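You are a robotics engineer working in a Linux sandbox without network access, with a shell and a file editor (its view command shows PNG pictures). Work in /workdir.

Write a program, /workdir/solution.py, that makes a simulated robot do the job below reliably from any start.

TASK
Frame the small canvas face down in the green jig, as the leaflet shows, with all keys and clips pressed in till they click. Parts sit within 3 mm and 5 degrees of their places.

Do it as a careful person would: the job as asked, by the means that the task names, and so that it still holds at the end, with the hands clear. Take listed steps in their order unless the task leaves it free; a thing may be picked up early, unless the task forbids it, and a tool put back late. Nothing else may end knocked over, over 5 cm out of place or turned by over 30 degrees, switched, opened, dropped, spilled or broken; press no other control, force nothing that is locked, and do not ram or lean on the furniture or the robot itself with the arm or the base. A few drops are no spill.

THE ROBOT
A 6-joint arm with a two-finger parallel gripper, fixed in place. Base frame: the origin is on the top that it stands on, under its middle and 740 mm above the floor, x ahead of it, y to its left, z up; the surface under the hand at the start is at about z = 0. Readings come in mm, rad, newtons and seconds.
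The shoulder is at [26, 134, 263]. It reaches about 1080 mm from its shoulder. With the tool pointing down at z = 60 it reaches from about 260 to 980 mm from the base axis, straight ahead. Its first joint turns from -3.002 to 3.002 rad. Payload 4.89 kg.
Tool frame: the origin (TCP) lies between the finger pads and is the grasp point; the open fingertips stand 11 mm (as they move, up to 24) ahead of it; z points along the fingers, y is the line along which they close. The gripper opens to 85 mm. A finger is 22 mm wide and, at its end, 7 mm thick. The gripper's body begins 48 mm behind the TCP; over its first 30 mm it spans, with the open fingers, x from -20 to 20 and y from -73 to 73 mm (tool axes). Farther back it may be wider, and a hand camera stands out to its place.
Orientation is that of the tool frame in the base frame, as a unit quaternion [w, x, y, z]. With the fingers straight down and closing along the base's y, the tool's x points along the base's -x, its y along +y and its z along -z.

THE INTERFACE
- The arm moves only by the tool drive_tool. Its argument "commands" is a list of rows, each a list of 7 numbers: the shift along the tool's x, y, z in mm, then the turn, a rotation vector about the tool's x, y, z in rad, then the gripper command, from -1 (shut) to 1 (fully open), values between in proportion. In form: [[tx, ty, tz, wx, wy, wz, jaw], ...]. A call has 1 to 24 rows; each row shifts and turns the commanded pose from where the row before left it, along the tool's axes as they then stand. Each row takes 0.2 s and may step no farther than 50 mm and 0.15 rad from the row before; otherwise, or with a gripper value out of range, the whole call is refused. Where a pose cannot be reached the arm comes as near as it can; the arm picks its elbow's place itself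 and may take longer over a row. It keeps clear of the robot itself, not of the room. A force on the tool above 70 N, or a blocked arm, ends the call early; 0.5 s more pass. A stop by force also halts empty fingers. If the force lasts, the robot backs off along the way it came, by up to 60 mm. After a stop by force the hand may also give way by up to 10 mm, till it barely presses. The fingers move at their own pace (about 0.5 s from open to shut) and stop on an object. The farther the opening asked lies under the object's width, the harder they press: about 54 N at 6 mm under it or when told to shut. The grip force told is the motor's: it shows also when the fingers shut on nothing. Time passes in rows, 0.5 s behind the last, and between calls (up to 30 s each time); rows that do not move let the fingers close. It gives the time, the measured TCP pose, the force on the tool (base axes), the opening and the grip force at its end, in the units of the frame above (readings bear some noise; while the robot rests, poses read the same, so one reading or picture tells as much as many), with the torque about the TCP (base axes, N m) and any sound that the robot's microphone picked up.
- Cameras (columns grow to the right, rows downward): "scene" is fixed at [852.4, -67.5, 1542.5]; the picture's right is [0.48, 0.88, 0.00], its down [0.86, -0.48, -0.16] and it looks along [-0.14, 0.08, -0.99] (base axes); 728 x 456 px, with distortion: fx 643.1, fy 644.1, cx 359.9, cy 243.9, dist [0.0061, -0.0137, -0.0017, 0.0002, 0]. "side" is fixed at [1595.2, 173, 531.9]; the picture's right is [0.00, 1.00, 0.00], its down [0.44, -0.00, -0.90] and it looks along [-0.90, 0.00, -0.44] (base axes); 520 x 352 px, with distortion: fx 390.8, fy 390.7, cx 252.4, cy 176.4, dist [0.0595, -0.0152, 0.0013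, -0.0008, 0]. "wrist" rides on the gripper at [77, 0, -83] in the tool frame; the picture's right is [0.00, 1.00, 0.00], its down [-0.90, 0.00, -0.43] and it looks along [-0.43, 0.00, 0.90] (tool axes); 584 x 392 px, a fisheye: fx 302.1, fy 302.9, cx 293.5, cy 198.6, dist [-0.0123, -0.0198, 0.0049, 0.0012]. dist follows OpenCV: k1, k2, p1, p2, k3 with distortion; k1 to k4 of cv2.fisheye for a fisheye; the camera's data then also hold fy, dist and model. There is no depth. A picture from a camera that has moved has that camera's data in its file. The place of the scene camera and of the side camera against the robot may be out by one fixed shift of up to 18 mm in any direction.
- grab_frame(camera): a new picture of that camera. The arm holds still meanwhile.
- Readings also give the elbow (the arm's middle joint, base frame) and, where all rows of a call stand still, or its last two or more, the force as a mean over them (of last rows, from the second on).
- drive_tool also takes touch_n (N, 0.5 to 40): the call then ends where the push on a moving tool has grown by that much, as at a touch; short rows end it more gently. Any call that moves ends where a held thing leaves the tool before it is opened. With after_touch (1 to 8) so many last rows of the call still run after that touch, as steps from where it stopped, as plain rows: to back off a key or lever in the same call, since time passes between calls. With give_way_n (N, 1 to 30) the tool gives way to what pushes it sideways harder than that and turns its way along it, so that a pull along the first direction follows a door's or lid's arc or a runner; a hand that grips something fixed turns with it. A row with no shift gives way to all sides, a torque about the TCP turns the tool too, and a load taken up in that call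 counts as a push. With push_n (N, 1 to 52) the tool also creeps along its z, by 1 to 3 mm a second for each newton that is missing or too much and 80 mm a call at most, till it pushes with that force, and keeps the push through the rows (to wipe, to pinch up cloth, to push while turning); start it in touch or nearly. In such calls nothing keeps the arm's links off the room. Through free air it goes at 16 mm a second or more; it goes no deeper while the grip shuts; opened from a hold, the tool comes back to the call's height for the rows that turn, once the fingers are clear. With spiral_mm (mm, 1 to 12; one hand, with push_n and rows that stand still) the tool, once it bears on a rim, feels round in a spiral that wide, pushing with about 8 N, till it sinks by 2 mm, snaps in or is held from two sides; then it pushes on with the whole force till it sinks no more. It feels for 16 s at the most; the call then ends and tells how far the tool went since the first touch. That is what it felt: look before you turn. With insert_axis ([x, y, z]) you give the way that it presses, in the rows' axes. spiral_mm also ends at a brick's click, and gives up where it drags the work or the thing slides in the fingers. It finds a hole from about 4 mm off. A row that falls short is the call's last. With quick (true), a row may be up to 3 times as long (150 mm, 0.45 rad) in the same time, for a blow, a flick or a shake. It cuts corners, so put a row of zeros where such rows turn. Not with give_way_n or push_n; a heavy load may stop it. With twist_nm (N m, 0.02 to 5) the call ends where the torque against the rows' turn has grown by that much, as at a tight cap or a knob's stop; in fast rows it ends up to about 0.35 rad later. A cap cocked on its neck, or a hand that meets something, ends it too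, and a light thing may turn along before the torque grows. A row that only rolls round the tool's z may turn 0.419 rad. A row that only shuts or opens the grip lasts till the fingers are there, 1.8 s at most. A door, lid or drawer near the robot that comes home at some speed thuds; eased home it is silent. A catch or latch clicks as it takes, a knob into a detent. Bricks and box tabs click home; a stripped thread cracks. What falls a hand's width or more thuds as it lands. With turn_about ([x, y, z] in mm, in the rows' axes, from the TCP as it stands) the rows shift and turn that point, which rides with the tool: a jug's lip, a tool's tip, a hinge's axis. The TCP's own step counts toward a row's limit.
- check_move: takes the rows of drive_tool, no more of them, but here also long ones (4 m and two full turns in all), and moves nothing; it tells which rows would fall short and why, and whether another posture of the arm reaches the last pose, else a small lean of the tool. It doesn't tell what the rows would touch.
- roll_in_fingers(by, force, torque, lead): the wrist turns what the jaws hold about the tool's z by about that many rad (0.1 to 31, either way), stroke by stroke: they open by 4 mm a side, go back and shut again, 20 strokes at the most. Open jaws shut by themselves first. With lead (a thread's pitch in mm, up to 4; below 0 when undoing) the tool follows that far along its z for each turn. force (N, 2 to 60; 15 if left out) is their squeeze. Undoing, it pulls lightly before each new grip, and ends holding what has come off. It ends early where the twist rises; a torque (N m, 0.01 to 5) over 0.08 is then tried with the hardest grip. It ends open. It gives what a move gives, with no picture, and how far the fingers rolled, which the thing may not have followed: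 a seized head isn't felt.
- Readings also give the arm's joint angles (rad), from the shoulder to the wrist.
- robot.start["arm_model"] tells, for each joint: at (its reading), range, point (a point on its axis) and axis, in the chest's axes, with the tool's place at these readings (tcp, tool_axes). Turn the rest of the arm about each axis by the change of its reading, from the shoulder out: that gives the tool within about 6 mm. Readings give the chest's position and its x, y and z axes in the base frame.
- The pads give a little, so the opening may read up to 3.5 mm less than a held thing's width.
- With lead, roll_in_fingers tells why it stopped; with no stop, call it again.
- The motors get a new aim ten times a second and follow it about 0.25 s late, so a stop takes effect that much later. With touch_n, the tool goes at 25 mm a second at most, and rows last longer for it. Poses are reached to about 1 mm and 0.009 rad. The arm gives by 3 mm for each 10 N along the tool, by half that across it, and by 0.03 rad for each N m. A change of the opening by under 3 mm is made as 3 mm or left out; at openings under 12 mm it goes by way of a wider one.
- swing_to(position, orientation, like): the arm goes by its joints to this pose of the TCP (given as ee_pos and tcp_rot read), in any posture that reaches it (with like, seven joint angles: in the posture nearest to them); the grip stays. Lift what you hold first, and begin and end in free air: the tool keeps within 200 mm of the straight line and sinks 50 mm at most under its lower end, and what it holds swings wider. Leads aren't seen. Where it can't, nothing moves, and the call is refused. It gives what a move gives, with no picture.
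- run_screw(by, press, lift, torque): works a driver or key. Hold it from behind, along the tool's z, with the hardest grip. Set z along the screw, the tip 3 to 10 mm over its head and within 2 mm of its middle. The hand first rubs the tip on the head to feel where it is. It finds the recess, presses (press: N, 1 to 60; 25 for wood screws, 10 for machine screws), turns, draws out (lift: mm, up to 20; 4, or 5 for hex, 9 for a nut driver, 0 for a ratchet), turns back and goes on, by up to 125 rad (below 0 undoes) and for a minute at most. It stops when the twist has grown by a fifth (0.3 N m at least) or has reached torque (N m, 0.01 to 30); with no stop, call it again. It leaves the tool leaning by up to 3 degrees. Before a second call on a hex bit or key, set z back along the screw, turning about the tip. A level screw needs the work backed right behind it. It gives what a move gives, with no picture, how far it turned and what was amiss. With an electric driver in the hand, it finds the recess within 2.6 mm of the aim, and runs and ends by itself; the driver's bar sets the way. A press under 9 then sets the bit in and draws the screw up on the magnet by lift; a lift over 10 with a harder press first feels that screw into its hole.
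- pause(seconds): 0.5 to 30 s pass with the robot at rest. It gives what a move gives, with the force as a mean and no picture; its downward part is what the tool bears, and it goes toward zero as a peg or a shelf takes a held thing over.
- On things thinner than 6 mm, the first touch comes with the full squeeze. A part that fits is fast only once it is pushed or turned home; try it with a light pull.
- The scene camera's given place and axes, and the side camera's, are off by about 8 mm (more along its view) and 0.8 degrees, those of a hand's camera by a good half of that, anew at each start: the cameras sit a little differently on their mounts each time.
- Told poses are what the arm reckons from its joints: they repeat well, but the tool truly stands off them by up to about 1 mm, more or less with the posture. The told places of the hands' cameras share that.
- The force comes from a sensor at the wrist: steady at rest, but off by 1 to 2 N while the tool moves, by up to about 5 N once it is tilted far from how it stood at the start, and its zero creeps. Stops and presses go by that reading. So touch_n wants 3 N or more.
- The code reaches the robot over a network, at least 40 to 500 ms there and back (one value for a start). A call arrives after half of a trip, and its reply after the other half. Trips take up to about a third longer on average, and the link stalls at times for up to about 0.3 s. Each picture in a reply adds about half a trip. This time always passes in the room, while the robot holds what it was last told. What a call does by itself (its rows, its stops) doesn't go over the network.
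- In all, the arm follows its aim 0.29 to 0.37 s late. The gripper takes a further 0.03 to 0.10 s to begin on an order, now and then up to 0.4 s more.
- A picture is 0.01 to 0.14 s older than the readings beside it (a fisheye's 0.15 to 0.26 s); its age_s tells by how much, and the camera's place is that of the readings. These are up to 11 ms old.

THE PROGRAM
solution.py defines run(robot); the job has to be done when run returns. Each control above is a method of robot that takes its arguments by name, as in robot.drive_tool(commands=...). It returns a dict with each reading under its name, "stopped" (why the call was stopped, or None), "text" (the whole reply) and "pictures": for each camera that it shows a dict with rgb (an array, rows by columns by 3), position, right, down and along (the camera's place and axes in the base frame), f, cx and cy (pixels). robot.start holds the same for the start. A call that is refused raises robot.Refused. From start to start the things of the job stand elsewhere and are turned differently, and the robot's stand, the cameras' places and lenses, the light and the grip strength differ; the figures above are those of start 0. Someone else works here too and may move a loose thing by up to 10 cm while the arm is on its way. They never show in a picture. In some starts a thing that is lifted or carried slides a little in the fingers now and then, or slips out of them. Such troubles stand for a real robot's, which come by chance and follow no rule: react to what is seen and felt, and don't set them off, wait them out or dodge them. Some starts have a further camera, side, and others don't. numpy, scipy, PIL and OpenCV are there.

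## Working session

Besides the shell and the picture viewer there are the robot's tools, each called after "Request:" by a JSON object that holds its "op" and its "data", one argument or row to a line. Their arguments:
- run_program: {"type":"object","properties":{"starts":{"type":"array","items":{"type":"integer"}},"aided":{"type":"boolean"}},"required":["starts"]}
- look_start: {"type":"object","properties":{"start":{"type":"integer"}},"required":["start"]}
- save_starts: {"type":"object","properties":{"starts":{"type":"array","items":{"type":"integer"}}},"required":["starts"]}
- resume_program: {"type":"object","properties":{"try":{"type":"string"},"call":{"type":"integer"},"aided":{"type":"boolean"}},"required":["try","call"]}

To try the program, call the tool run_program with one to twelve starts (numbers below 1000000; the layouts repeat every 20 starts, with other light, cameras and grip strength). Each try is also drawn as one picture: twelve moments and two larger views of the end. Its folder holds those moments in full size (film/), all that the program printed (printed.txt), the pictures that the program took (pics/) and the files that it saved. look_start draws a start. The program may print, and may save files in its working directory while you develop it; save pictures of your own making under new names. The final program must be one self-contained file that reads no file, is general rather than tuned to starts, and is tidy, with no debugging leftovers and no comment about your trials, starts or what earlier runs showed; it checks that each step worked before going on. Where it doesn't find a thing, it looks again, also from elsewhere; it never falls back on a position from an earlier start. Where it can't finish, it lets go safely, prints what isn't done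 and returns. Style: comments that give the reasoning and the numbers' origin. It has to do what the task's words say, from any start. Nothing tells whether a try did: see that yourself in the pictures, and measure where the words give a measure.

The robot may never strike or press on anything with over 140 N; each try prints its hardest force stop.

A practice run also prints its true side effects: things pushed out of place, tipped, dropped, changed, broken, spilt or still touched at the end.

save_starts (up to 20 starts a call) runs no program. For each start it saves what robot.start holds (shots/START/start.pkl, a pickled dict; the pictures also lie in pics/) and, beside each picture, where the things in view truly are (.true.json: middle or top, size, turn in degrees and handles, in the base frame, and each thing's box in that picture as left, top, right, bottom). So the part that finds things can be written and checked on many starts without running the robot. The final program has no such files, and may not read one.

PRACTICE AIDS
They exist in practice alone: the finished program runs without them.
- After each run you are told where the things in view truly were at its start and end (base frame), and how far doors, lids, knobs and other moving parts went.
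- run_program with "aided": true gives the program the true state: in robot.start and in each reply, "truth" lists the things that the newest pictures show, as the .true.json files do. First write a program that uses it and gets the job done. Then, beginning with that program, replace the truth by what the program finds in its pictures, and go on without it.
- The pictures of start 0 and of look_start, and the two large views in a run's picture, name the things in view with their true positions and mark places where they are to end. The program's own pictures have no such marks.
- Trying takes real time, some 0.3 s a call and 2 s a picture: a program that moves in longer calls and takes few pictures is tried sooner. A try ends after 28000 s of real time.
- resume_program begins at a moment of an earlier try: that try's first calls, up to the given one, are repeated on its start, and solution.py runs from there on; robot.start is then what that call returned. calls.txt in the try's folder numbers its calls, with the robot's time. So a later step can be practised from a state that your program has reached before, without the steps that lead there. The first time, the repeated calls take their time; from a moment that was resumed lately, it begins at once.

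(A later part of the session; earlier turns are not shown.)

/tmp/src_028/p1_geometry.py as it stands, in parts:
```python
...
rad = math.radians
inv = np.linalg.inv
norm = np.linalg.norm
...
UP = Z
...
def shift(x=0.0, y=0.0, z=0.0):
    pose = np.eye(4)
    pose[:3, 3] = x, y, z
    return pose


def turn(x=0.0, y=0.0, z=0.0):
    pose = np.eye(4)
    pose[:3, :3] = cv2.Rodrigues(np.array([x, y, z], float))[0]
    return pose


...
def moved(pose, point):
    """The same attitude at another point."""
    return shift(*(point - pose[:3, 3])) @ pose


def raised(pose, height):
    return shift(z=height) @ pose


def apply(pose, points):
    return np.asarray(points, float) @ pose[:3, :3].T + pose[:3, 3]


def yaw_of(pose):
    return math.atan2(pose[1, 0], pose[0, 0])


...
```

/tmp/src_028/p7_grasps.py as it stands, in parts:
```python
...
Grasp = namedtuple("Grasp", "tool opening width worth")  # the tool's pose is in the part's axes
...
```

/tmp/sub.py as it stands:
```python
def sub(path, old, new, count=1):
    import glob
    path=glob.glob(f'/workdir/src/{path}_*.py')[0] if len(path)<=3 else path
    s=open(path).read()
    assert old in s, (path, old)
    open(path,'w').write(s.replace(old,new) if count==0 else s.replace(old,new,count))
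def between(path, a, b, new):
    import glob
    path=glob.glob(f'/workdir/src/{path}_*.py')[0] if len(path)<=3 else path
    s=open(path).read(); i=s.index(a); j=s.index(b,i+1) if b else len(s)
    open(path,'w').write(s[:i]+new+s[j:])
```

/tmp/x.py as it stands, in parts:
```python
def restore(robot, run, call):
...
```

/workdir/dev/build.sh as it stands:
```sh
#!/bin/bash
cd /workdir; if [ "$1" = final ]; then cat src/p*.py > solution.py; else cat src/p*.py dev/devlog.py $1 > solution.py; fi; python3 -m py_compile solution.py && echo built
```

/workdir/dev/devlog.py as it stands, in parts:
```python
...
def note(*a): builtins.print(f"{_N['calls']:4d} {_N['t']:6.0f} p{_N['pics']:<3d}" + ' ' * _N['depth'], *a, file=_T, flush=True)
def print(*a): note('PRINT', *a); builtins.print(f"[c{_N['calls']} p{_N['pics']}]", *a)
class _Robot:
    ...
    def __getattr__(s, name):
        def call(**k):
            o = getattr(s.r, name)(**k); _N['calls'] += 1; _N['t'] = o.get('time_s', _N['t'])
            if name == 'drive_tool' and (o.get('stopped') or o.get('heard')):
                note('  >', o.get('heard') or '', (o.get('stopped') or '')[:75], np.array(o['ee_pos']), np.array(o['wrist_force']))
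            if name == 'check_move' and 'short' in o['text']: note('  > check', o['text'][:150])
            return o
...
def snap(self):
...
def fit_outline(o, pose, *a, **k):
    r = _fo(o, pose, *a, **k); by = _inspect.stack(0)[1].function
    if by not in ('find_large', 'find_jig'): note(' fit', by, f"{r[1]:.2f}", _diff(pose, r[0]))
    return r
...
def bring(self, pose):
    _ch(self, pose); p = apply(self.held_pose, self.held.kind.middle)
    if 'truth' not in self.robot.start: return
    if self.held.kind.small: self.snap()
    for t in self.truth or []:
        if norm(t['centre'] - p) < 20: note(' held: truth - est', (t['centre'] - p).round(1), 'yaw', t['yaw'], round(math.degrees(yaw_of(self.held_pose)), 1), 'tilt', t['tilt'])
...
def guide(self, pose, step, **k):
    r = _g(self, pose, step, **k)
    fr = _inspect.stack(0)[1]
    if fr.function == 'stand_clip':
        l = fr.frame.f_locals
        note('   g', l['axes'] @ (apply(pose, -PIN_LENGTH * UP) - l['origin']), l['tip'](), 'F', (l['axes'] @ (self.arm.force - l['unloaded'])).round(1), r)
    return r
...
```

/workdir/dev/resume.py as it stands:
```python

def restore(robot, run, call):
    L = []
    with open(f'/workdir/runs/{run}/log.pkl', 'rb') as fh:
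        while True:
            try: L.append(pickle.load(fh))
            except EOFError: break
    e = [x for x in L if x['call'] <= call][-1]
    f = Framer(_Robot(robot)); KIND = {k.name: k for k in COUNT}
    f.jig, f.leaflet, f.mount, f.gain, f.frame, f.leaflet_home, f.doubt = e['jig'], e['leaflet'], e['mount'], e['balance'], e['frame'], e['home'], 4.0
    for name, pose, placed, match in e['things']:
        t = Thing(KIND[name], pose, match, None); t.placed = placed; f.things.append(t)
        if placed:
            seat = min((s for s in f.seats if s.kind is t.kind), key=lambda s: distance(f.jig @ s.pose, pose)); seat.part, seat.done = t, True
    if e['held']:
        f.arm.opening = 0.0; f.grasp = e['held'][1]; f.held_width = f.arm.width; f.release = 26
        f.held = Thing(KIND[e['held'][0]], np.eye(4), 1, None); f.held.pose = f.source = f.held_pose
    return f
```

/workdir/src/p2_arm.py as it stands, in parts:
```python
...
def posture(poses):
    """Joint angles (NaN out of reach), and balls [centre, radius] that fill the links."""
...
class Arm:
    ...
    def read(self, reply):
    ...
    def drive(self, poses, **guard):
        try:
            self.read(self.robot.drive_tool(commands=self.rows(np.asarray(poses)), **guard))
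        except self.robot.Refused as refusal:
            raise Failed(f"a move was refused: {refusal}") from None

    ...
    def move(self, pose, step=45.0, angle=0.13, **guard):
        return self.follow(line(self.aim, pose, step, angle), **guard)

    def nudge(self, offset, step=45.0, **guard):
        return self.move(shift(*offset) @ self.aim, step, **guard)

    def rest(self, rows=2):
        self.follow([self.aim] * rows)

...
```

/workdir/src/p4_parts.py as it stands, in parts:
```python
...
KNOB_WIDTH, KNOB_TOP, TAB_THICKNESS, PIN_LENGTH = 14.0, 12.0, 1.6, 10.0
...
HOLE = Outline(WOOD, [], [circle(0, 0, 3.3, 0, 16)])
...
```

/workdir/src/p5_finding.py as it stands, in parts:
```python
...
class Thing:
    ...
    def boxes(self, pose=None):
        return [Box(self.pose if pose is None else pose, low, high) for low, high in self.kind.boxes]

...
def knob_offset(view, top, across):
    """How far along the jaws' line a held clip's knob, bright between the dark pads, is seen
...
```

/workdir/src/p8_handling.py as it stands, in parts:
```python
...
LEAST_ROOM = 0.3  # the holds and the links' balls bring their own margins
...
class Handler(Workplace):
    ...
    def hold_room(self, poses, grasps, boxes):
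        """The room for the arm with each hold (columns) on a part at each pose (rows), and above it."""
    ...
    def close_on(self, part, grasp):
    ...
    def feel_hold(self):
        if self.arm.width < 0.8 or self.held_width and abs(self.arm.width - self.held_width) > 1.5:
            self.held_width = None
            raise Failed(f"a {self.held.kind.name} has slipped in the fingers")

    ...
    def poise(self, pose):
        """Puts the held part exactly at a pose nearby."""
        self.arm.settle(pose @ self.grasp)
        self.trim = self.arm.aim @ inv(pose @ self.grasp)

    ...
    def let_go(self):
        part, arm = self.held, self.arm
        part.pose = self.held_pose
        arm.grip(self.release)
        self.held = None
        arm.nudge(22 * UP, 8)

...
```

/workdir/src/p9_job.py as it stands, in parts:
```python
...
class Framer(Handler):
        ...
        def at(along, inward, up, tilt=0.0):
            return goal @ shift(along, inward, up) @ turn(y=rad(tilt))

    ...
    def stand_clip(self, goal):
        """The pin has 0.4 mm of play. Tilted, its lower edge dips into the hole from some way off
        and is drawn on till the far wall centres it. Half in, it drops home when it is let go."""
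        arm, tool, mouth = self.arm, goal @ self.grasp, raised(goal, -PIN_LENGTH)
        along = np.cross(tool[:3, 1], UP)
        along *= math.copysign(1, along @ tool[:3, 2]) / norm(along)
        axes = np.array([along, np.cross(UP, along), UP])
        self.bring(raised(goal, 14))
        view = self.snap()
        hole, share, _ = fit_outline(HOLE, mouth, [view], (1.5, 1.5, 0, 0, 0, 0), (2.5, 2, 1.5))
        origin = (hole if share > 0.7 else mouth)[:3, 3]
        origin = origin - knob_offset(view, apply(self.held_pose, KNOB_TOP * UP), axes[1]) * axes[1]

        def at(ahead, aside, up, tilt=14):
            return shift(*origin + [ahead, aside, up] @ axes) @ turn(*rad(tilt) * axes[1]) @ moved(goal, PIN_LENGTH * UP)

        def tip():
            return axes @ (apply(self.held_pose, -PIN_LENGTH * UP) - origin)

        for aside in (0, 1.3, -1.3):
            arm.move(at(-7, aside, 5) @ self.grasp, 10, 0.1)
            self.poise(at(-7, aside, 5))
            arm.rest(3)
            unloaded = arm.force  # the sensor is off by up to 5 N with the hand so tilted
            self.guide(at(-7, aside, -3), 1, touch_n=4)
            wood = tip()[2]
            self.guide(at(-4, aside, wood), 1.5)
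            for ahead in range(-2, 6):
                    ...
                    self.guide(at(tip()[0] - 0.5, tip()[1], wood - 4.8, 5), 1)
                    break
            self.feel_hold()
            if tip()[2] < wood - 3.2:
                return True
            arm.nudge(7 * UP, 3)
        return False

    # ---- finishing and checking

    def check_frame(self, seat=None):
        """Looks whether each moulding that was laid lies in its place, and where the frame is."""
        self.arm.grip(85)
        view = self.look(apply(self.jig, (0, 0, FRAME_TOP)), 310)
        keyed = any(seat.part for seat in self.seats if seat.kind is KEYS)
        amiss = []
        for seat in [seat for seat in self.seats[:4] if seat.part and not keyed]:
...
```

```bash
cd /workdir; cat > /tmp/e7.py <<'EOF'
exec(open('/tmp/sub.py').read())
sub('p9','''        """The pin has 0.4 mm of play. Tilted, its lower edge dips into the hole from some way off
        and is drawn on till the far wall centres it. Half in, it drops home when it is let go."""''',
'''        """The pin has 0.4 mm of play. Tilted, its lower edge dips into the hole from some way off,
        and the far wall keeps it from passing. It is stepped on and tried, not dragged, since
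        3 N at the tip twist the knob in the pads. Half in, it drops home when it is let go."""''')
between('p9','        for aside in (0, 1.3, -1.3):','    # ---- finishing and checking','''        for aside in (0, 1.2, -1.2):
            arm.move(at(-7, aside, 4) @ self.grasp, 10, 0.1)
            self.poise(at(-7, aside, 4))
            self.guide(at(-7, aside, -3), 1, touch_n=4)
            wood = tip()[2]
            height = wood + 2
            for ahead in np.arange(-2.4, 4.1, 0.8):
                self.guide(at(ahead, aside, height), 2)
                self.guide(at(ahead, aside, wood - 3.8), 0.8, touch_n=6)
                height = tip()[2]
                if height < wood - 2.3:  # on the rim it dips by 1.5 mm at most
                    self.guide(at(tip()[0] - 0.3, tip()[1], wood - 5, 4), 1)
                    break
            self.feel_hold()
            if tip()[2] < wood - 3.4:
                return True
            arm.nudge(7 * UP, 3)
        return False

''')
sub('p9','def at(ahead, aside, up, tilt=14)','def at(ahead, aside, up, tilt=15)')
sub('/workdir/dev/devlog.py',"(l['axes'] @ (self.arm.force - l['unloaded'])).round(1), r)","(l['axes'] @ self.arm.force).round(1), r)")
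sub('/workdir/dev/devlog.py',"if name == 'drive_tool' and (o.get('stopped') or o.get('heard')):","if name == 'drive_tool' and (o.get('stopped') and not any(s.function == 'stand_clip' for s in _inspect.stack(0)[:7]) or o.get('heard')):")
EOF
python3 /tmp/e7.py
cat > /tmp/exp.py <<'EOF'
def run(robot):
    f = restore(robot, '019_start12', 551); arm = f.arm
    seat = next(s for s in f.seats if not s.done)
    goals = f.goals(seat); g = Grasp(f.grasp, 26, 14, 1.0); grasp = f.grasp; part = f.held
    ok = [goal for goal, r in zip(goals, f.hold_room([raised(x, -9) for x in goals], [g], f.boxes())[:, 0]) if r > LEAST_ROOM]
    print(len(ok), [round(math.degrees(yaw_of(inv(f.jig) @ x))) for x in ok])
    ko = knob_offset
    for k, (da, db) in enumerate([(0, 0), (0, 0), (1.2, 0), (-1.2, 0), (0, 0.8), (0, -0.8), (1, 1.3), (-1, -1.3), (2, 0), (0, 0), (0, 0)]):
        goal = ok[k % len(ok)]
        try:
            f.grasp = shift(0, da, 0) @ f.grasp
            globals()['knob_offset'] = lambda *a: ko(*a) + db
            note('TRIAL', k, da, db)
            r = f.stand_clip(goal); f.snap(); t1 = [(t['centre'], t['yaw'], t['tilt']) for t in f.truth if t['name'] == 'canvas clip' and t['centre'][2] > 30]
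            if not r: print(k, r, t1); continue
            f.let_go(); f.snap()
            print(k, da, db, r, round(posture(arm.pose[None])[0][0, 4], 2), t1, [(t['centre'], t['yaw'], t['tilt']) for t in f.truth if t['name'] == 'canvas clip' and t['centre'][2] > 30])
            part.pose = raised(goal, -9); f.close_on(part, g)
        except Failed as e: print(k, e); break
        arm.nudge(20 * UP, 4)
EOF
cat dev/resume.py /tmp/exp.py > /tmp/x.py; dev/build.sh /tmp/x.py
```

```text
built
```

Request:
{"op": "resume_program", "data": {
  "try": "019_start12",
  "call": 551,
  "aided": true
}}

```text
start 12: the program ran to its end; ended at 1419 s after 622 calls; force stops 0; side effects: frame clip3 is still touched; picture: runs/029_start12/film.png
truly, at the start (base frame, mm): long frame moulding middle [350.0, 160.0, 12.0], turned 179.0 degrees; short frame moulding middle [391.0, 12.0, 12.0], turned -179.0 degrees; long frame moulding middle [321.0, 94.0, 12.0], turned 2.0 degrees; short frame moulding middle [418.0, -68.0, 12.0], turned -1.0 degrees; small canvas middle [426.0, 749.0, 9.0], turned 90.0 degrees; dovetail key middle [275.0, 779.0, 8.0], turned -113.0 degrees; canvas clip middle [127.0, 443.0, 7.0], turned 154.0 degrees; dovetail key middle [267.0, 670.0, 8.0], turned -61.0 degrees; canvas clip middle [58.0, 892.0, 7.0], turned 76.0 degrees; dovetail key middle [93.0, 716.0, 8.0], turned 96.0 degrees; canvas clip middle [267.0, 586.0, 9.0], turned 70.0 degrees; dovetail key middle [121.0, 561.0, 8.0], turned -150.0 degrees; canvas clip middle [27.0, 685.0, 7.0], turned 128.0 degrees; leaflet middle [-14.0, 410.0, 133.0], turned 91.0 degrees; clip holder middle [170.0, 760.0, 8.0], turned 90.0 degrees
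truly, at the end (base frame, mm): long frame moulding middle [242.0, 400.0, 24.0], turned -90.0 degrees; short frame moulding middle [346.0, 535.0, 24.0], turned 180.0 degrees; long frame moulding middle [450.0, 400.0, 24.0], turned 90.0 degrees; short frame moulding middle [346.0, 265.0, 24.0], turned 0.0 degrees; small canvas middle [346.0, 400.0, 27.0], turned 90.0 degrees; dovetail key middle [238.0, 262.0, 28.0], turned -90.0 degrees; canvas clip middle [127.0, 443.0, 7.0], turned 154.0 degrees; canvas clip middle [58.0, 892.0, 7.0], turned 76.0 degrees; dovetail key middle [454.0, 262.0, 28.0], turned 0.0 degrees; canvas clip middle [267.0, 586.0, 9.0], turned 70.0 degrees; dovetail key middle [238.0, 538.0, 28.0], turned -180.0 degrees; canvas clip middle [248.0, 407.0, 58.0], turned -50.0 degrees; leaflet middle [-14.0, 410.0, 133.0], turned 91.0 degrees; clip holder middle [170.0, 760.0, 8.0], turned 90.0 degrees
[c0 p0] 3 [-30, 30, 120]
[c82 p4] 0 0 0 True 0.78 [([242.0, 410.0, 43.0], -29.0, 7)] [([243.0, 410.0, 38.0], -24.0, 0)]
[c138 p8] 1 0 0 True 1.38 [([234.0, 407.0, 42.0], 37.0, 5)] [([233.0, 407.0, 38.0], 41.0, 0)]
[c172 p12] 2 1.2 0 True 2.35 [([232.0, 393.0, 42.0], 130.0, 4)] [([232.0, 393.0, 38.0], 132.0, 0)]
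[c206 p16] 3 -1.2 0 True 0.77 [([241.0, 410.0, 41.0], -18.0, 4)] [([242.0, 409.0, 38.0], -21.0, 0)]
[c243 p20] 4 0 0.8 True 1.38 [([232.0, 408.0, 42.0], 40.0, 4)] [([233.0, 408.0, 38.0], 41.0, 0)]
[c340 p23] 5 False [([233.0, 389.0, 52.0], 133.0, 25)]
[c403 p27] 6 1 1.3 True 0.77 [([241.0, 410.0, 42.0], -18.0, 15)] [([242.0, 409.0, 38.0], -10.0, 0)]
[c495 p31] 7 -1 -1.3 True 1.39 [([231.0, 406.0, 41.0], 49.0, 5)] [([245.0, 407.0, 38.0], -41.0, 0)]
[c526 p35] 8 2 0 True 2.35 [([231.0, 405.0, 43.0], 52.0, 5)] [([231.0, 406.0, 38.0], 50.0, 0)]
[c570 p39] 9 0 0 True 0.77 [([249.0, 400.0, 43.0], -101.0, 4)] [([249.0, 397.0, 38.0], -110.0, 0)]
[c609 p43] 10 0 0 True 1.39 [([248.0, 406.0, 42.0], -52.0, 4)] [([248.0, 407.0, 38.0], -50.0, 0)]
```

```bash
cd /workdir; grep -v "> check" runs/029_start12/trace.txt | grep -E "TRIAL| g |held" | awk '!/ g /||/True/||/-5\./' | cut -c16-120 | head -120
```

```text
  TRIAL 0 0 0
   held: truth - est [-0.2 -0.3 -0.7] yaw -30.0 59.8 tilt 2
     g [-7.  0. -3.] [-7.34  0.77  0.77] F [-1.  -2.7  5.8] True
     g [-2.4  -0.   -3.03] [-3.03  0.24  0.24] F [-0.3 -2.6  4. ] True
     g [-1.6   0.   -3.03] [-1.72  0.34 -0.05] F [-0.3 -3.3  4.4] True
     g [-0.8   0.   -3.03] [-1.74  0.41 -0.06] F [-0.5 -3.4  3.9] True
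     g [ 0.    0.   -3.03] [-0.14  0.64 -0.26] F [-1.5 -3.   3.8] True
     g [ 0.8  -0.   -3.03] [0.48 0.77 0.04] F [-1.5 -3.   3.9] True
     g [ 1.6  -0.   -3.03] [1.06 0.76 0.34] F [-1.5 -2.7  4.1] True
     g [ 2.4   0.   -3.03] [2.69 0.54 0.64] F [-0.6 -3.1  4.2] True
     g [ 3.2   0.   -3.03] [2.62 0.42 0.65] F [-0.4 -3.5  3.9] True
     g [ 4.   -0.   -3.03] [3.78 1.06 0.64] F [-0.4 -3.7  3.9] True
     g [-7.   1.2 -3. ] [-7.47  1.13  0.54] F [-0.6 -2.6  3.8] True
     g [-2.4   1.2  -3.26] [-2.67  1.93  0.51] F [-1.  -3.4  4.5] True
     g [-1.6   1.2  -3.26] [-1.63  1.27  0.4 ] F [-0.8 -3.   4. ] True
     g [-0.8   1.2  -3.26] [-0.41  1.75  0.2 ] F [-1.2 -2.9  4. ] True
     g [-0.    1.2  -3.26] [-0.21  2.21  0.4 ] F [-0.7 -3.   3.2] True
     g [ 0.8   1.2  -3.26] [0.46 1.44 0.1 ] F [-1.  -3.2  3.2] True
     g [ 1.6   1.2  -3.26] [1.17 1.62 0.3 ] F [-0.8 -3.4  3.8] True
     g [ 2.4   1.2  -3.26] [2.47 2.37 0.6 ] F [-1.7 -2.9  4. ] True
     g [ 3.2   1.2  -3.26] [3.28 1.57 0.4 ] F [-1.6 -3.1  3.6] True
     g [ 4.    1.2  -3.26] [4.69 1.92 0.4 ] F [-0.9 -3.1  4. ] True
     g [-7.  -1.2 -3. ] [-7.18 -1.23  0.58] F [ 0.  -2.9  4.1] True
     g [-2.4  -1.2  -3.22] [-1.94 -0.99  0.1 ] F [-1.  -2.8  4.4] True
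     g [-1.6  -1.2  -3.22] [-0.46 -0.36 -0.6 ] F [-0.4 -3.   4.2] True
     g [-0.8  -1.2  -3.22] [ 0.34 -0.94 -0.6 ] F [-0.4 -2.5  3.5] True
     g [ 0.   -1.2  -3.22] [ 0.1  -0.83 -1.02] F [-1.5 -3.   3.4] True
  TRIAL 1 0 0
   held: truth - est [-1.6 -0.5 -0.2] yaw 36.0 119.9 tilt 0
     g [-7.  0. -3.] [-6.94 -0.02  0.59] F [-2.2 -2.6  2.4] True
     g [-2.4   0.   -3.21] [-2.1   0.82 -0.29] F [-3.  -2.3  1.7] True
     g [-1.6  -0.   -3.21] [-1.84  1.58 -0.11] F [-2.  -2.9  1.6] True
     g [-0.8   0.   -3.21] [-1.    1.3  -0.13] F [-3.1 -2.8  2.2] True
     g [ 0.    0.   -3.21] [-0.17  0.94  0.17] F [-3.9 -2.4  2.5] True
     g [ 0.8  -0.   -3.21] [1.09 1.86 0.49] F [-2.6 -2.8  2.4] True
     g [ 1.6   0.   -3.21] [2.4  1.68 0.35] F [-3.  -2.4  2.4] True
     g [ 2.4  -0.   -3.21] [3.28 0.6  0.45] F [-2.5 -2.4  2.2] True
     g [ 3.2  -0.   -3.21] [3.24 1.54 0.35] F [-2.7 -2.3  1.7] True
     g [ 4.   -0.   -3.21] [4.05 1.54 0.25] F [-2.8 -2.3  1.8] True
     g [-7.   1.2 -3. ] [-7.17  0.5   0.35] F [-2.2 -3.4  1.8] True
     g [-2.4   1.2  -3.45] [-2.3   1.74 -0.35] F [-1.8 -2.3  2.1] True
  TRIAL 2 1.2 0
   held: truth - est [ 1.1 -1.5  0.5] yaw 130.0 -150.1 tilt 0
     g [-7. -0. -3.] [-6.97  0.59 -0.13] F [-0.1  1.7 -0.2] True
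     g [-2.4   0.   -3.93] [-2.62  0.23 -1.11] F [-0.2  1.6 -0.2] True
     g [-2.19  0.29 -5.13] [-1.67  0.21 -5.58] F [ 0.5  2.  -0.2] False
  TRIAL 3 -1.2 0
   held: truth - est [-0.9 -0.1  0.5] yaw -18.0 60.0 tilt 0
     g [-7.  0. -3.] [-6.79  0.3  -0.44] F [-0.7 -3.3  3.7] True
     g [-2.4  -0.   -4.24] [-1.85 -1.24 -0.64] F [-0.6 -2.9  3.9] True
     g [-1.6   0.   -4.24] [-1.59 -1.09 -0.74] F [-1.  -3.4  5. ] True
     g [-0.8   0.   -4.24] [ 0.36 -0.88 -1.54] F [-1.4 -2.6  3.4] True
     g [ 0.6  -0.24 -5.44] [ 1.58 -0.12 -6.37] F [-0.9 -4.4  4.1] False
  TRIAL 4 0 0.8
   held: truth - est [-2.4 -0.8  0.1] yaw 40.0 120.1 tilt 1
     g [-7.  0. -3.] [-7.43  0.25  0.31] F [-1.9 -2.3  2.2] True
     g [-2.4   0.   -3.49] [-3.17  0.28 -0.39] F [-1.8 -2.4  2.1] True
     g [-2.61  0.36 -4.69] [-2.73  0.3  -5.37] F [-1.9 -2.6  2.7] False
  TRIAL 5 0 -0.8
   held: truth - est [ 1.3 -0.6  0.7] yaw 133.0 -149.9 tilt 1
     g [-7. -0. -3.] [-7.39 -0.73 -0.33] F [-0.1  1.9  0.4] True
     g [-2.4   0.   -4.13] [-2.24  0.5  -0.64] F [-0.4  1.6 -0.2] True
     g [-1.6   0.   -4.13] [-2.33  0.55 -0.64] F [-0.3  1.8 -0.3] True
     g [-0.8   0.   -4.13] [-1.37  0.3  -0.73] F [-0.4  1.7 -0.1] True
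     g [ 0.    0.   -4.13] [-0.47  0.17 -1.34] F [ 0.4  1.1 -0.5] True
     g [ 0.8  -0.   -4.13] [ 0.14 -0.18 -1.54] F [ 0.   1.6 -0.5] True
     g [ 1.6  -0.   -4.13] [ 0.77  0.41 -1.47] F [-2.3  0.5  0. ] True
     g [ 2.4  -0.   -4.13] [ 0.98  0.18 -1.67] F [-2.8  0.2 -0.1] True
     g [ 3.2   0.   -4.13] [ 1.89  0.26 -2.23] F [-2.9  0.8 -0.1] True
     g [ 4.    0.   -4.13] [ 3.91  0.18 -2.26] F [-3.3  0.6  0.3] True
     g [-7.   1.2 -3. ] [-7.76  1.05 -1.25] F [-0.1  1.7  0. ] True
     g [-2.4   1.2  -5.05] [-5.    0.04 -1.35] F [-0.5  2.1 -0.5] True
     g [-1.6   1.2  -5.05] [-4.09  0.21 -1.05] F [-0.3  2.1 -0.7] True
     g [-0.8   1.2  -5.05] [-3.25  0.07 -1.35] F [-0.2  1.1 -0.7] True
     g [-0.    1.2  -5.05] [-2.43  1.09 -1.25] F [-0.1  1.6 -0.6] True
     g [ 0.8   1.2  -5.05] [-1.6  -0.07 -1.05] F [-0.1  2.1 -0.2] True
     g [ 1.6   1.2  -5.05] [-1.65 -0.16 -1.05] F [ 0.1  2.1 -0.3] True
     g [ 2.4   1.2  -5.05] [ 0.25  0.94 -1.35] F [-0.1  1.4  0.4] True
     g [ 3.2   1.2  -5.05] [ 0.9  -0.13 -1.95] F [-0.1  1.4  0.4] True
     g [ 4.    1.2  -5.05] [ 1.    0.04 -1.95] F [0.3 1.2 0.4] True
     g [-7.  -1.2 -3. ] [-6.99 -1.6  -1.22] F [-0.1  1.2  0. ] True
     g [-2.4  -1.2  -5.02] [-1.64 -1.69 -1.13] F [0.1 2.6 0.3] True
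     g [-1.6  -1.2  -5.02] [-1.71 -1.65 -1.12] F [0.3 2.4 0.4] True
     g [-0.8  -1.2  -5.02] [-1.02 -1.82 -1.23] F [-0.6  1.8  0. ] True
     g [ 0.   -1.2  -5.02] [-0.12 -1.87 -1.23] F [-0.3  1.9 -0.1] True
     g [ 0.8  -1.2  -5.02] [ 0.92 -1.66 -1.43] F [-0.6  2.  -0.4] True
     g [ 1.6  -1.2  -5.02] [ 1.94 -1.33 -1.62] F [ 0.3  1.7 -0.2] True
     g [ 2.4  -1.2  -5.02] [ 2.32 -2.02 -1.55] F [0.6 1.8 0.4] True
     g [ 3.2  -1.2  -5.02] [ 3.12 -1.56 -1.85] F [ 0.   1.8 -0.2] True
     g [ 4.   -1.2  -5.02] [ 3.77 -1.7  -1.55] F [-0.   2.   0.5] True
  TRIAL 6 1 1.3
   held: truth - est [-0.8  0.1 -0.1] yaw -18.0 60.1 tilt 11
     g [-7.  0. -3.] [-7.34  0.21 -0.94] F [-1.  -3.4  4. ] True
     g [-2.4  -0.   -4.74] [-2.46 -1.24 -1.04] F [-1.7 -3.5  4.4] True
     g [-1.6   0.   -4.74] [-1.1  -0.8  -0.94] F [-1.3 -3.6  4.6] True
     g [-0.8   0.   -4.74] [ 0.27 -0.36 -0.94] F [-0.7 -3.3  4. ] True
     g [ 0.    0.   -4.74] [-0.29 -1.58 -0.92] F [-1.2 -3.8  4.4] True
     g [ 0.8  -0.   -4.74] [ 0.71 -0.33 -0.94] F [-1.1 -3.3  4.5] True
     g [ 1.6  -0.   -4.74] [ 1.42 -0.96 -1.14] F [-1.5 -3.3  4.5] True
     g [ 2.4   0.   -4.74] [ 2.92 -0.74 -1.23] F [-1.4 -3.   3.9] True
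     g [ 3.2   0.   -4.74] [ 3.5  -1.15 -1.04] F [-1.2 -2.7  3.6] True
     g [ 4.   -0.   -4.74] [ 3.98 -0.37 -1.13] F [-1.1 -3.2  3.9] True
     g [-7.   1.2 -3. ] [-7.16  1.32 -0.94] F [-1.5 -2.8  4.1] True
     g [-2.4   1.2  -4.74] [-2.97  1.67 -1.14] F [-1.1 -3.2  4. ] True
     g [-1.6   1.2  -4.74] [-2.27  1.26 -1.04] F [-1.5 -3.   4.1] True
     g [-0.8   1.2  -4.74] [-1.03  1.52 -1.04] F [-0.8 -3.6  3.9] True
     g [-0.    1.2  -4.74] [-1.    1.65 -1.04] F [-0.6 -3.5  3.9] True
     g [ 0.8   1.2  -4.74] [ 0.33  1.96 -1.24] F [-0.1 -3.5  3.9] True
     g [ 1.6   1.2  -4.74] [ 1.43  1.44 -1.94] F [-0.7 -3.5  3.5] True
     g [ 2.4   1.2  -4.74] [ 1.8   2.   -2.04] F [-1.1 -3.5  4.1] True
     g [ 2.3   1.42 -5.94] [ 2.93  1.7  -4.77] F [ 1.5 -4.1  5.2] False
  TRIAL 7 -1 -1.3
   held: truth - est [-1.3 -1.8 -0.4] yaw 50.0 120.2 tilt 0
     g [-7.  0. -3.] [-7.58 -0.3   0.02] F [-1.9 -2.3  2.5] True
     g [-2.4   0.   -3.78] [-2.47 -0.25 -0.18] F [-1.8 -2.2  2.5] True
     g [-1.6  -0.   -3.78] [-2.38 -0.11 -0.25] F [-2.  -2.3  2.2] True
     g [-0.8   0.   -3.78] [-0.92 -0.22 -0.45] F [-2.5 -1.1  2.4] True
     g [ 0.    0.   -0.45] [-0.14  0.1  -0.31] F [-2.2 -5.1  5.7] False
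     g [ 0.    0.   -3.78] [-0.29  0.08 -0.34] F [-2.  -2.2  2.7] True
     g [ 0.8  -0.   -3.78] [ 0.18 -0.03 -0.56] F [-3.1 -2.6  2.6] True
```

```bash
cd /workdir; cat > /tmp/exp.py <<'EOF'
def stand_clip(self, goal, db, tilt):
        arm, tool, mouth = self.arm, goal @ self.grasp, raised(goal, -PIN_LENGTH)
        along = np.cross(tool[:3, 1], UP)
        along *= math.copysign(1, along @ tool[:3, 2]) / norm(along)
        axes = np.array([along, np.cross(UP, along), UP])
        self.bring(raised(goal, 14))
        view = self.snap()
        hole, share, _ = fit_outline(HOLE, mouth, [view], (1.5, 1.5, 0, 0, 0, 0), (2.5, 2, 1.5))
        origin = (hole if share > 0.7 else mouth)[:3, 3]
        origin = origin - (knob_offset(view, apply(self.held_pose, KNOB_TOP * UP), axes[1]) + db) * axes[1]
        def at(ahead, aside, up, tilt=15):
            return shift(*origin + [ahead, aside, up] @ axes) @ turn(*rad(tilt) * axes[1]) @ moved(goal, PIN_LENGTH * UP)
        def tip():
            return axes @ (apply(self.held_pose, -PIN_LENGTH * UP) - origin)
        arm.move(at(0, 0, 3, tilt) @ self.grasp, 10, 0.1); self.poise(at(0, 0, 3, tilt)); arm.rest(3); F0 = arm.force
        arm.nudge(-10 * UP, 1, touch_n=4); t0 = tip(); T = _N['t']
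        if tip()[2] > -4:
            arm.drive([arm.aim] * 3, push_n=max(1, 7 + F0[2]), spiral_mm=3, insert_axis=(-arm.aim[2, :3]).tolist()); print('   ', arm.stopped[:200], self.robot.last['text'].split('\n')[-3:]); arm.aim = arm.pose
        print('   ', t0, tip(), axes @ (arm.force - F0), f"{_N['t'] - T:.0f} s")
        return tip()[2] < -3.5
def run(robot):
    class R:
        start = robot.start; Refused = robot.Refused
        def __getattr__(s, n):
            def call(**k): R.last = getattr(robot, n)(**k); return R.last
            return call
    f = restore(R(), '019_start12', 551); arm = f.arm
    _Robot.last = property(lambda s: R.last)
    seat = next(s for s in f.seats if not s.done)
    goals = f.goals(seat); g = Grasp(f.grasp, 26, 14, 1.0); grasp = f.grasp; part = f.held
    ok = [goal for goal, r in zip(goals, f.hold_room([raised(x, -9) for x in goals], [g], f.boxes())[:, 0]) if r > LEAST_ROOM]
    for k, (da, db) in enumerate([(0, 0), (0, 0), (1.2, 0), (-1.2, 0), (0, 0.8), (0, -0.8), (1, 1.3), (-1, -1.3), (2, 0), (-2, 0), (0, 0), (0, 0)]):
        goal = ok[k % len(ok)]
        try:
            f.grasp = shift(0, da, 0) @ f.grasp
            r = stand_clip(f, goal, db, 0); f.snap(); t1 = [(t['centre'], t['yaw'], t['tilt']) for t in f.truth if t['name'] == 'canvas clip' and t['centre'][2] > 30]
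            if not r: print(k, da, db, r, t1); f.grasp = shift(0, -da, 0) @ f.grasp; arm.nudge(20 * UP, 4); continue
            f.let_go(); f.snap()
            print(k, da, db, r, round(posture(arm.pose[None])[0][0, 4], 2), t1, [(t['centre'], t['yaw'], t['tilt']) for t in f.truth if t['name'] == 'canvas clip' and t['centre'][2] > 30])
            part.pose = raised(goal, -9); f.close_on(part, g)
        except Failed as e: print(k, e); break
        arm.nudge(20 * UP, 4)
EOF
cat dev/resume.py /tmp/exp.py > /tmp/x.py; dev/build.sh /tmp/x.py
```

```text
built
```

Request:
{"op": "resume_program", "data": {
  "try": "019_start12",
  "call": 551,
  "aided": true
}}

```text
start 12: the program ran to its end; ended at 1104 s after 373 calls; force stops 0; side effects: frame clip3 is still touched; picture: runs/030_start12/film.png
truly, at the start (base frame, mm): long frame moulding middle [350.0, 160.0, 12.0], turned 179.0 degrees; short frame moulding middle [391.0, 12.0, 12.0], turned -179.0 degrees; long frame moulding middle [321.0, 94.0, 12.0], turned 2.0 degrees; short frame moulding middle [418.0, -68.0, 12.0], turned -1.0 degrees; small canvas middle [426.0, 749.0, 9.0], turned 90.0 degrees; dovetail key middle [275.0, 779.0, 8.0], turned -113.0 degrees; canvas clip middle [127.0, 443.0, 7.0], turned 154.0 degrees; dovetail key middle [267.0, 670.0, 8.0], turned -61.0 degrees; canvas clip middle [58.0, 892.0, 7.0], turned 76.0 degrees; dovetail key middle [93.0, 716.0, 8.0], turned 96.0 degrees; canvas clip middle [267.0, 586.0, 9.0], turned 70.0 degrees; dovetail key middle [121.0, 561.0, 8.0], turned -150.0 degrees; canvas clip middle [27.0, 685.0, 7.0], turned 128.0 degrees; leaflet middle [-14.0, 410.0, 133.0], turned 91.0 degrees; clip holder middle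 [170.0, 760.0, 8.0], turned 90.0 degrees
truly, at the end (base frame, mm): long frame moulding middle [240.0, 400.0, 24.0], turned -90.0 degrees; short frame moulding middle [345.0, 534.0, 24.0], turned 180.0 degrees; long frame moulding middle [450.0, 400.0, 24.0], turned 90.0 degrees; short frame moulding middle [345.0, 265.0, 24.0], turned 0.0 degrees; small canvas middle [345.0, 399.0, 27.0], turned 90.0 degrees; dovetail key middle [237.0, 262.0, 28.0], turned -90.0 degrees; canvas clip middle [127.0, 443.0, 7.0], turned 154.0 degrees; dovetail key middle [454.0, 538.0, 28.0], turned -89.0 degrees; canvas clip middle [58.0, 892.0, 7.0], turned 76.0 degrees; dovetail key middle [453.0, 261.0, 28.0], turned 0.0 degrees; canvas clip middle [267.0, 586.0, 9.0], turned 70.0 degrees; dovetail key middle [237.0, 538.0, 28.0], turned -180.0 degrees; canvas clip middle [231.0, 394.0, 59.0], turned 130.0 degrees; leaflet middle [-14.0, 410.0, 133.0], turned 91.0 degrees; clip holder middle [170.0, 760.0, 8.0], turned 90.0 degrees
ed pose is now the measured one']
[c196 p26]     [-0.42 -0.25 -0.54] [ 0.07  0.87 -8.97] [-0.67  0.49  7.4 ] 5 s
[c202 p28] 6 1 1.3 True 0.77 [([243.0, 409.0, 38.0], -24.0, 2)] [([243.0, 409.0, 38.0], -23.0, 0)]
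[c226 p30]     stopped in row 3: it sank and bears again, or is held from two sides; the commanded pose is now the measured one ['chest axes: [[1.0, 0.0, 0.0], [0.0, 1.0, 0.0], [0.0, 0.0, 1.0]]', 'stops so far: 1, the hardest at 70 N', 'stopped in row 3: it sank and bears again, or is held from two sides; the commanded pose is now the measured one']
[c226 p30]     [-0.12  0.36 -0.64] [-0.8  -1.37 -9.11] [-0.58 -0.39  5.89] 4 s
[c232 p32] 7 -1 -1.3 True 1.39 [([234.0, 408.0, 38.0], 31.0, 1)] [([234.0, 408.0, 38.0], 31.0, 0)]
[c256 p34]     stopped in row 3: it sank and bears again, or is held from two sides; the commanded pose is now the measured one ['chest axes: [[1.0, 0.0, 0.0], [0.0, 1.0, 0.0], [0.0, 0.0, 1.0]]', 'stops so far: 1, the hardest at 70 N', 'stopped in row 3: it sank and bears again, or is held from two sides; the commanded pose is now the measured one']
[c256 p34]     [ 0.55  0.46 -0.61] [-1.7   0.88 -9.37] [0.28 0.36 4.83] 5 s
[c262 p36] 8 2 0 True 2.36 [([231.0, 395.0, 38.0], 121.0, 0)] [([231.0, 395.0, 38.0], 121.0, 0)]
[c291 p38]     stopped in row 3: it sank and bears again, or is held from two sides; the commanded pose is now the measured one ['chest axes: [[1.0, 0.0, 0.0], [0.0, 1.0, 0.0], [0.0, 0.0, 1.0]]', 'stops so far: 1, the hardest at 70 N', 'stopped in row 3: it sank and bears again, or is held from two sides; the commanded pose is now the measured one']
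[c291 p38]     [-0.32 -0.25 -0.53] [ 2.62 -0.71 -8.64] [-0.06 -0.12  6.98] 7 s
[c297 p40] 9 -2 0 True 0.77 [([243.0, 409.0, 38.0], -25.0, 2)] [([243.0, 409.0, 38.0], -25.0, 0)]
[c325 p42]     stopped in row 3: it sank and bears again, or is held from two sides; the commanded pose is now the measured one ['chest axes: [[1.0, 0.0, 0.0], [0.0, 1.0, 0.0], [0.0, 0.0, 1.0]]', 'stops so far: 1, the hardest at 70 N', 'stopped in row 3: it sank and bears again, or is held from two sides; the commanded pose is now the measured one']
[c325 p42]     [ 0.42  0.22 -0.12] [-2.47 -0.48 -8.62] [-0.6  -0.14  6.63] 6 s
[c331 p44] 10 0 0 True 1.36 [([234.0, 409.0, 38.0], 33.0, 4)] [([233.0, 408.0, 38.0], 38.0, 0)]
[c354 p46]     [-0.06 -0.34 -7.57] [-0.06 -0.34 -7.57] [-0.33 -0.09  0.25] 0 s
[c360 p48] 11 0 0 True 2.36 [([231.0, 394.0, 40.0], 129.0, 1)] [([231.0, 394.0, 38.0], 128.0, 0)]
```

```bash
cd /workdir; grep -v "stopped in row" runs/030_start12/printed.txt | cut -c1-150
```

```text
[c9 p2]     [ 0.23 -0.   -8.13] [ 0.23 -0.   -8.13] [ 0.33  0.1  -0.03] 0 s
[c15 p4] 0 0 0 True 0.76 [([244.0, 408.0, 38.0], -30.0, 1)] [([244.0, 408.0, 38.0], -30.0, 0)]
[c43 p6]     [-0.3  -0.09 -0.81] [-0.46  0.11 -9.04] [-0.88  0.15  4.61] 3 s
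[c49 p8] 1 0 0 True 1.38 [([233.0, 408.0, 38.0], 31.0, 0)] [([233.0, 408.0, 38.0], 32.0, 0)]
[c75 p10]     [ 0.02 -0.19 -0.61] [-1.13  0.28 -9.19] [ 0.35 -0.26  4.94] 4 s
[c81 p12] 2 1.2 0 True 2.36 [([231.0, 393.0, 38.0], 125.0, 0)] [([231.0, 393.0, 38.0], 124.0, 0)]
[c110 p14]     [-0.62  0.26 -0.42] [ 1.59 -0.06 -8.78] [-0.54  0.14  7.83] 7 s
[c116 p16] 3 -1.2 0 True 0.76 [([244.0, 408.0, 39.0], -25.0, 2)] [([244.0, 408.0, 38.0], -26.0, 0)]
[c140 p18]     [-0.05  0.27 -8.27] [-0.05  0.27 -8.27] [-0.64  0.06  0.41] 0 s
[c146 p20] 4 0 0.8 True 1.38 [([233.0, 408.0, 39.0], 33.0, 0)] [([233.0, 408.0, 38.0], 35.0, 0)]
[c167 p22]     [-0.4  -0.49 -7.34] [-0.4  -0.49 -7.34] [-0.06  0.39  0.26] 0 s
[c173 p24] 5 0 -0.8 True 2.36 [([231.0, 394.0, 40.0], 124.0, 0)] [([231.0, 394.0, 38.0], 125.0, 0)]
[c196 p26]     [-0.42 -0.25 -0.54] [ 0.07  0.87 -8.97] [-0.67  0.49  7.4 ] 5 s
[c202 p28] 6 1 1.3 True 0.77 [([243.0, 409.0, 38.0], -24.0, 2)] [([243.0, 409.0, 38.0], -23.0, 0)]
[c226 p30]     [-0.12  0.36 -0.64] [-0.8  -1.37 -9.11] [-0.58 -0.39  5.89] 4 s
[c232 p32] 7 -1 -1.3 True 1.39 [([234.0, 408.0, 38.0], 31.0, 1)] [([234.0, 408.0, 38.0], 31.0, 0)]
[c256 p34]     [ 0.55  0.46 -0.61] [-1.7   0.88 -9.37] [0.28 0.36 4.83] 5 s
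[c262 p36] 8 2 0 True 2.36 [([231.0, 395.0, 38.0], 121.0, 0)] [([231.0, 395.0, 38.0], 121.0, 0)]
[c291 p38]     [-0.32 -0.25 -0.53] [ 2.62 -0.71 -8.64] [-0.06 -0.12  6.98] 7 s
[c297 p40] 9 -2 0 True 0.77 [([243.0, 409.0, 38.0], -25.0, 2)] [([243.0, 409.0, 38.0], -25.0, 0)]
[c325 p42]     [ 0.42  0.22 -0.12] [-2.47 -0.48 -8.62] [-0.6  -0.14  6.63] 6 s
[c331 p44] 10 0 0 True 1.36 [([234.0, 409.0, 38.0], 33.0, 4)] [([233.0, 408.0, 38.0], 38.0, 0)]
[c354 p46]     [-0.06 -0.34 -7.57] [-0.06 -0.34 -7.57] [-0.33 -0.09  0.25] 0 s
[c360 p48] 11 0 0 True 2.36 [([231.0, 394.0, 40.0], 129.0, 1)] [([231.0, 394.0, 38.0], 128.0, 0)]
```

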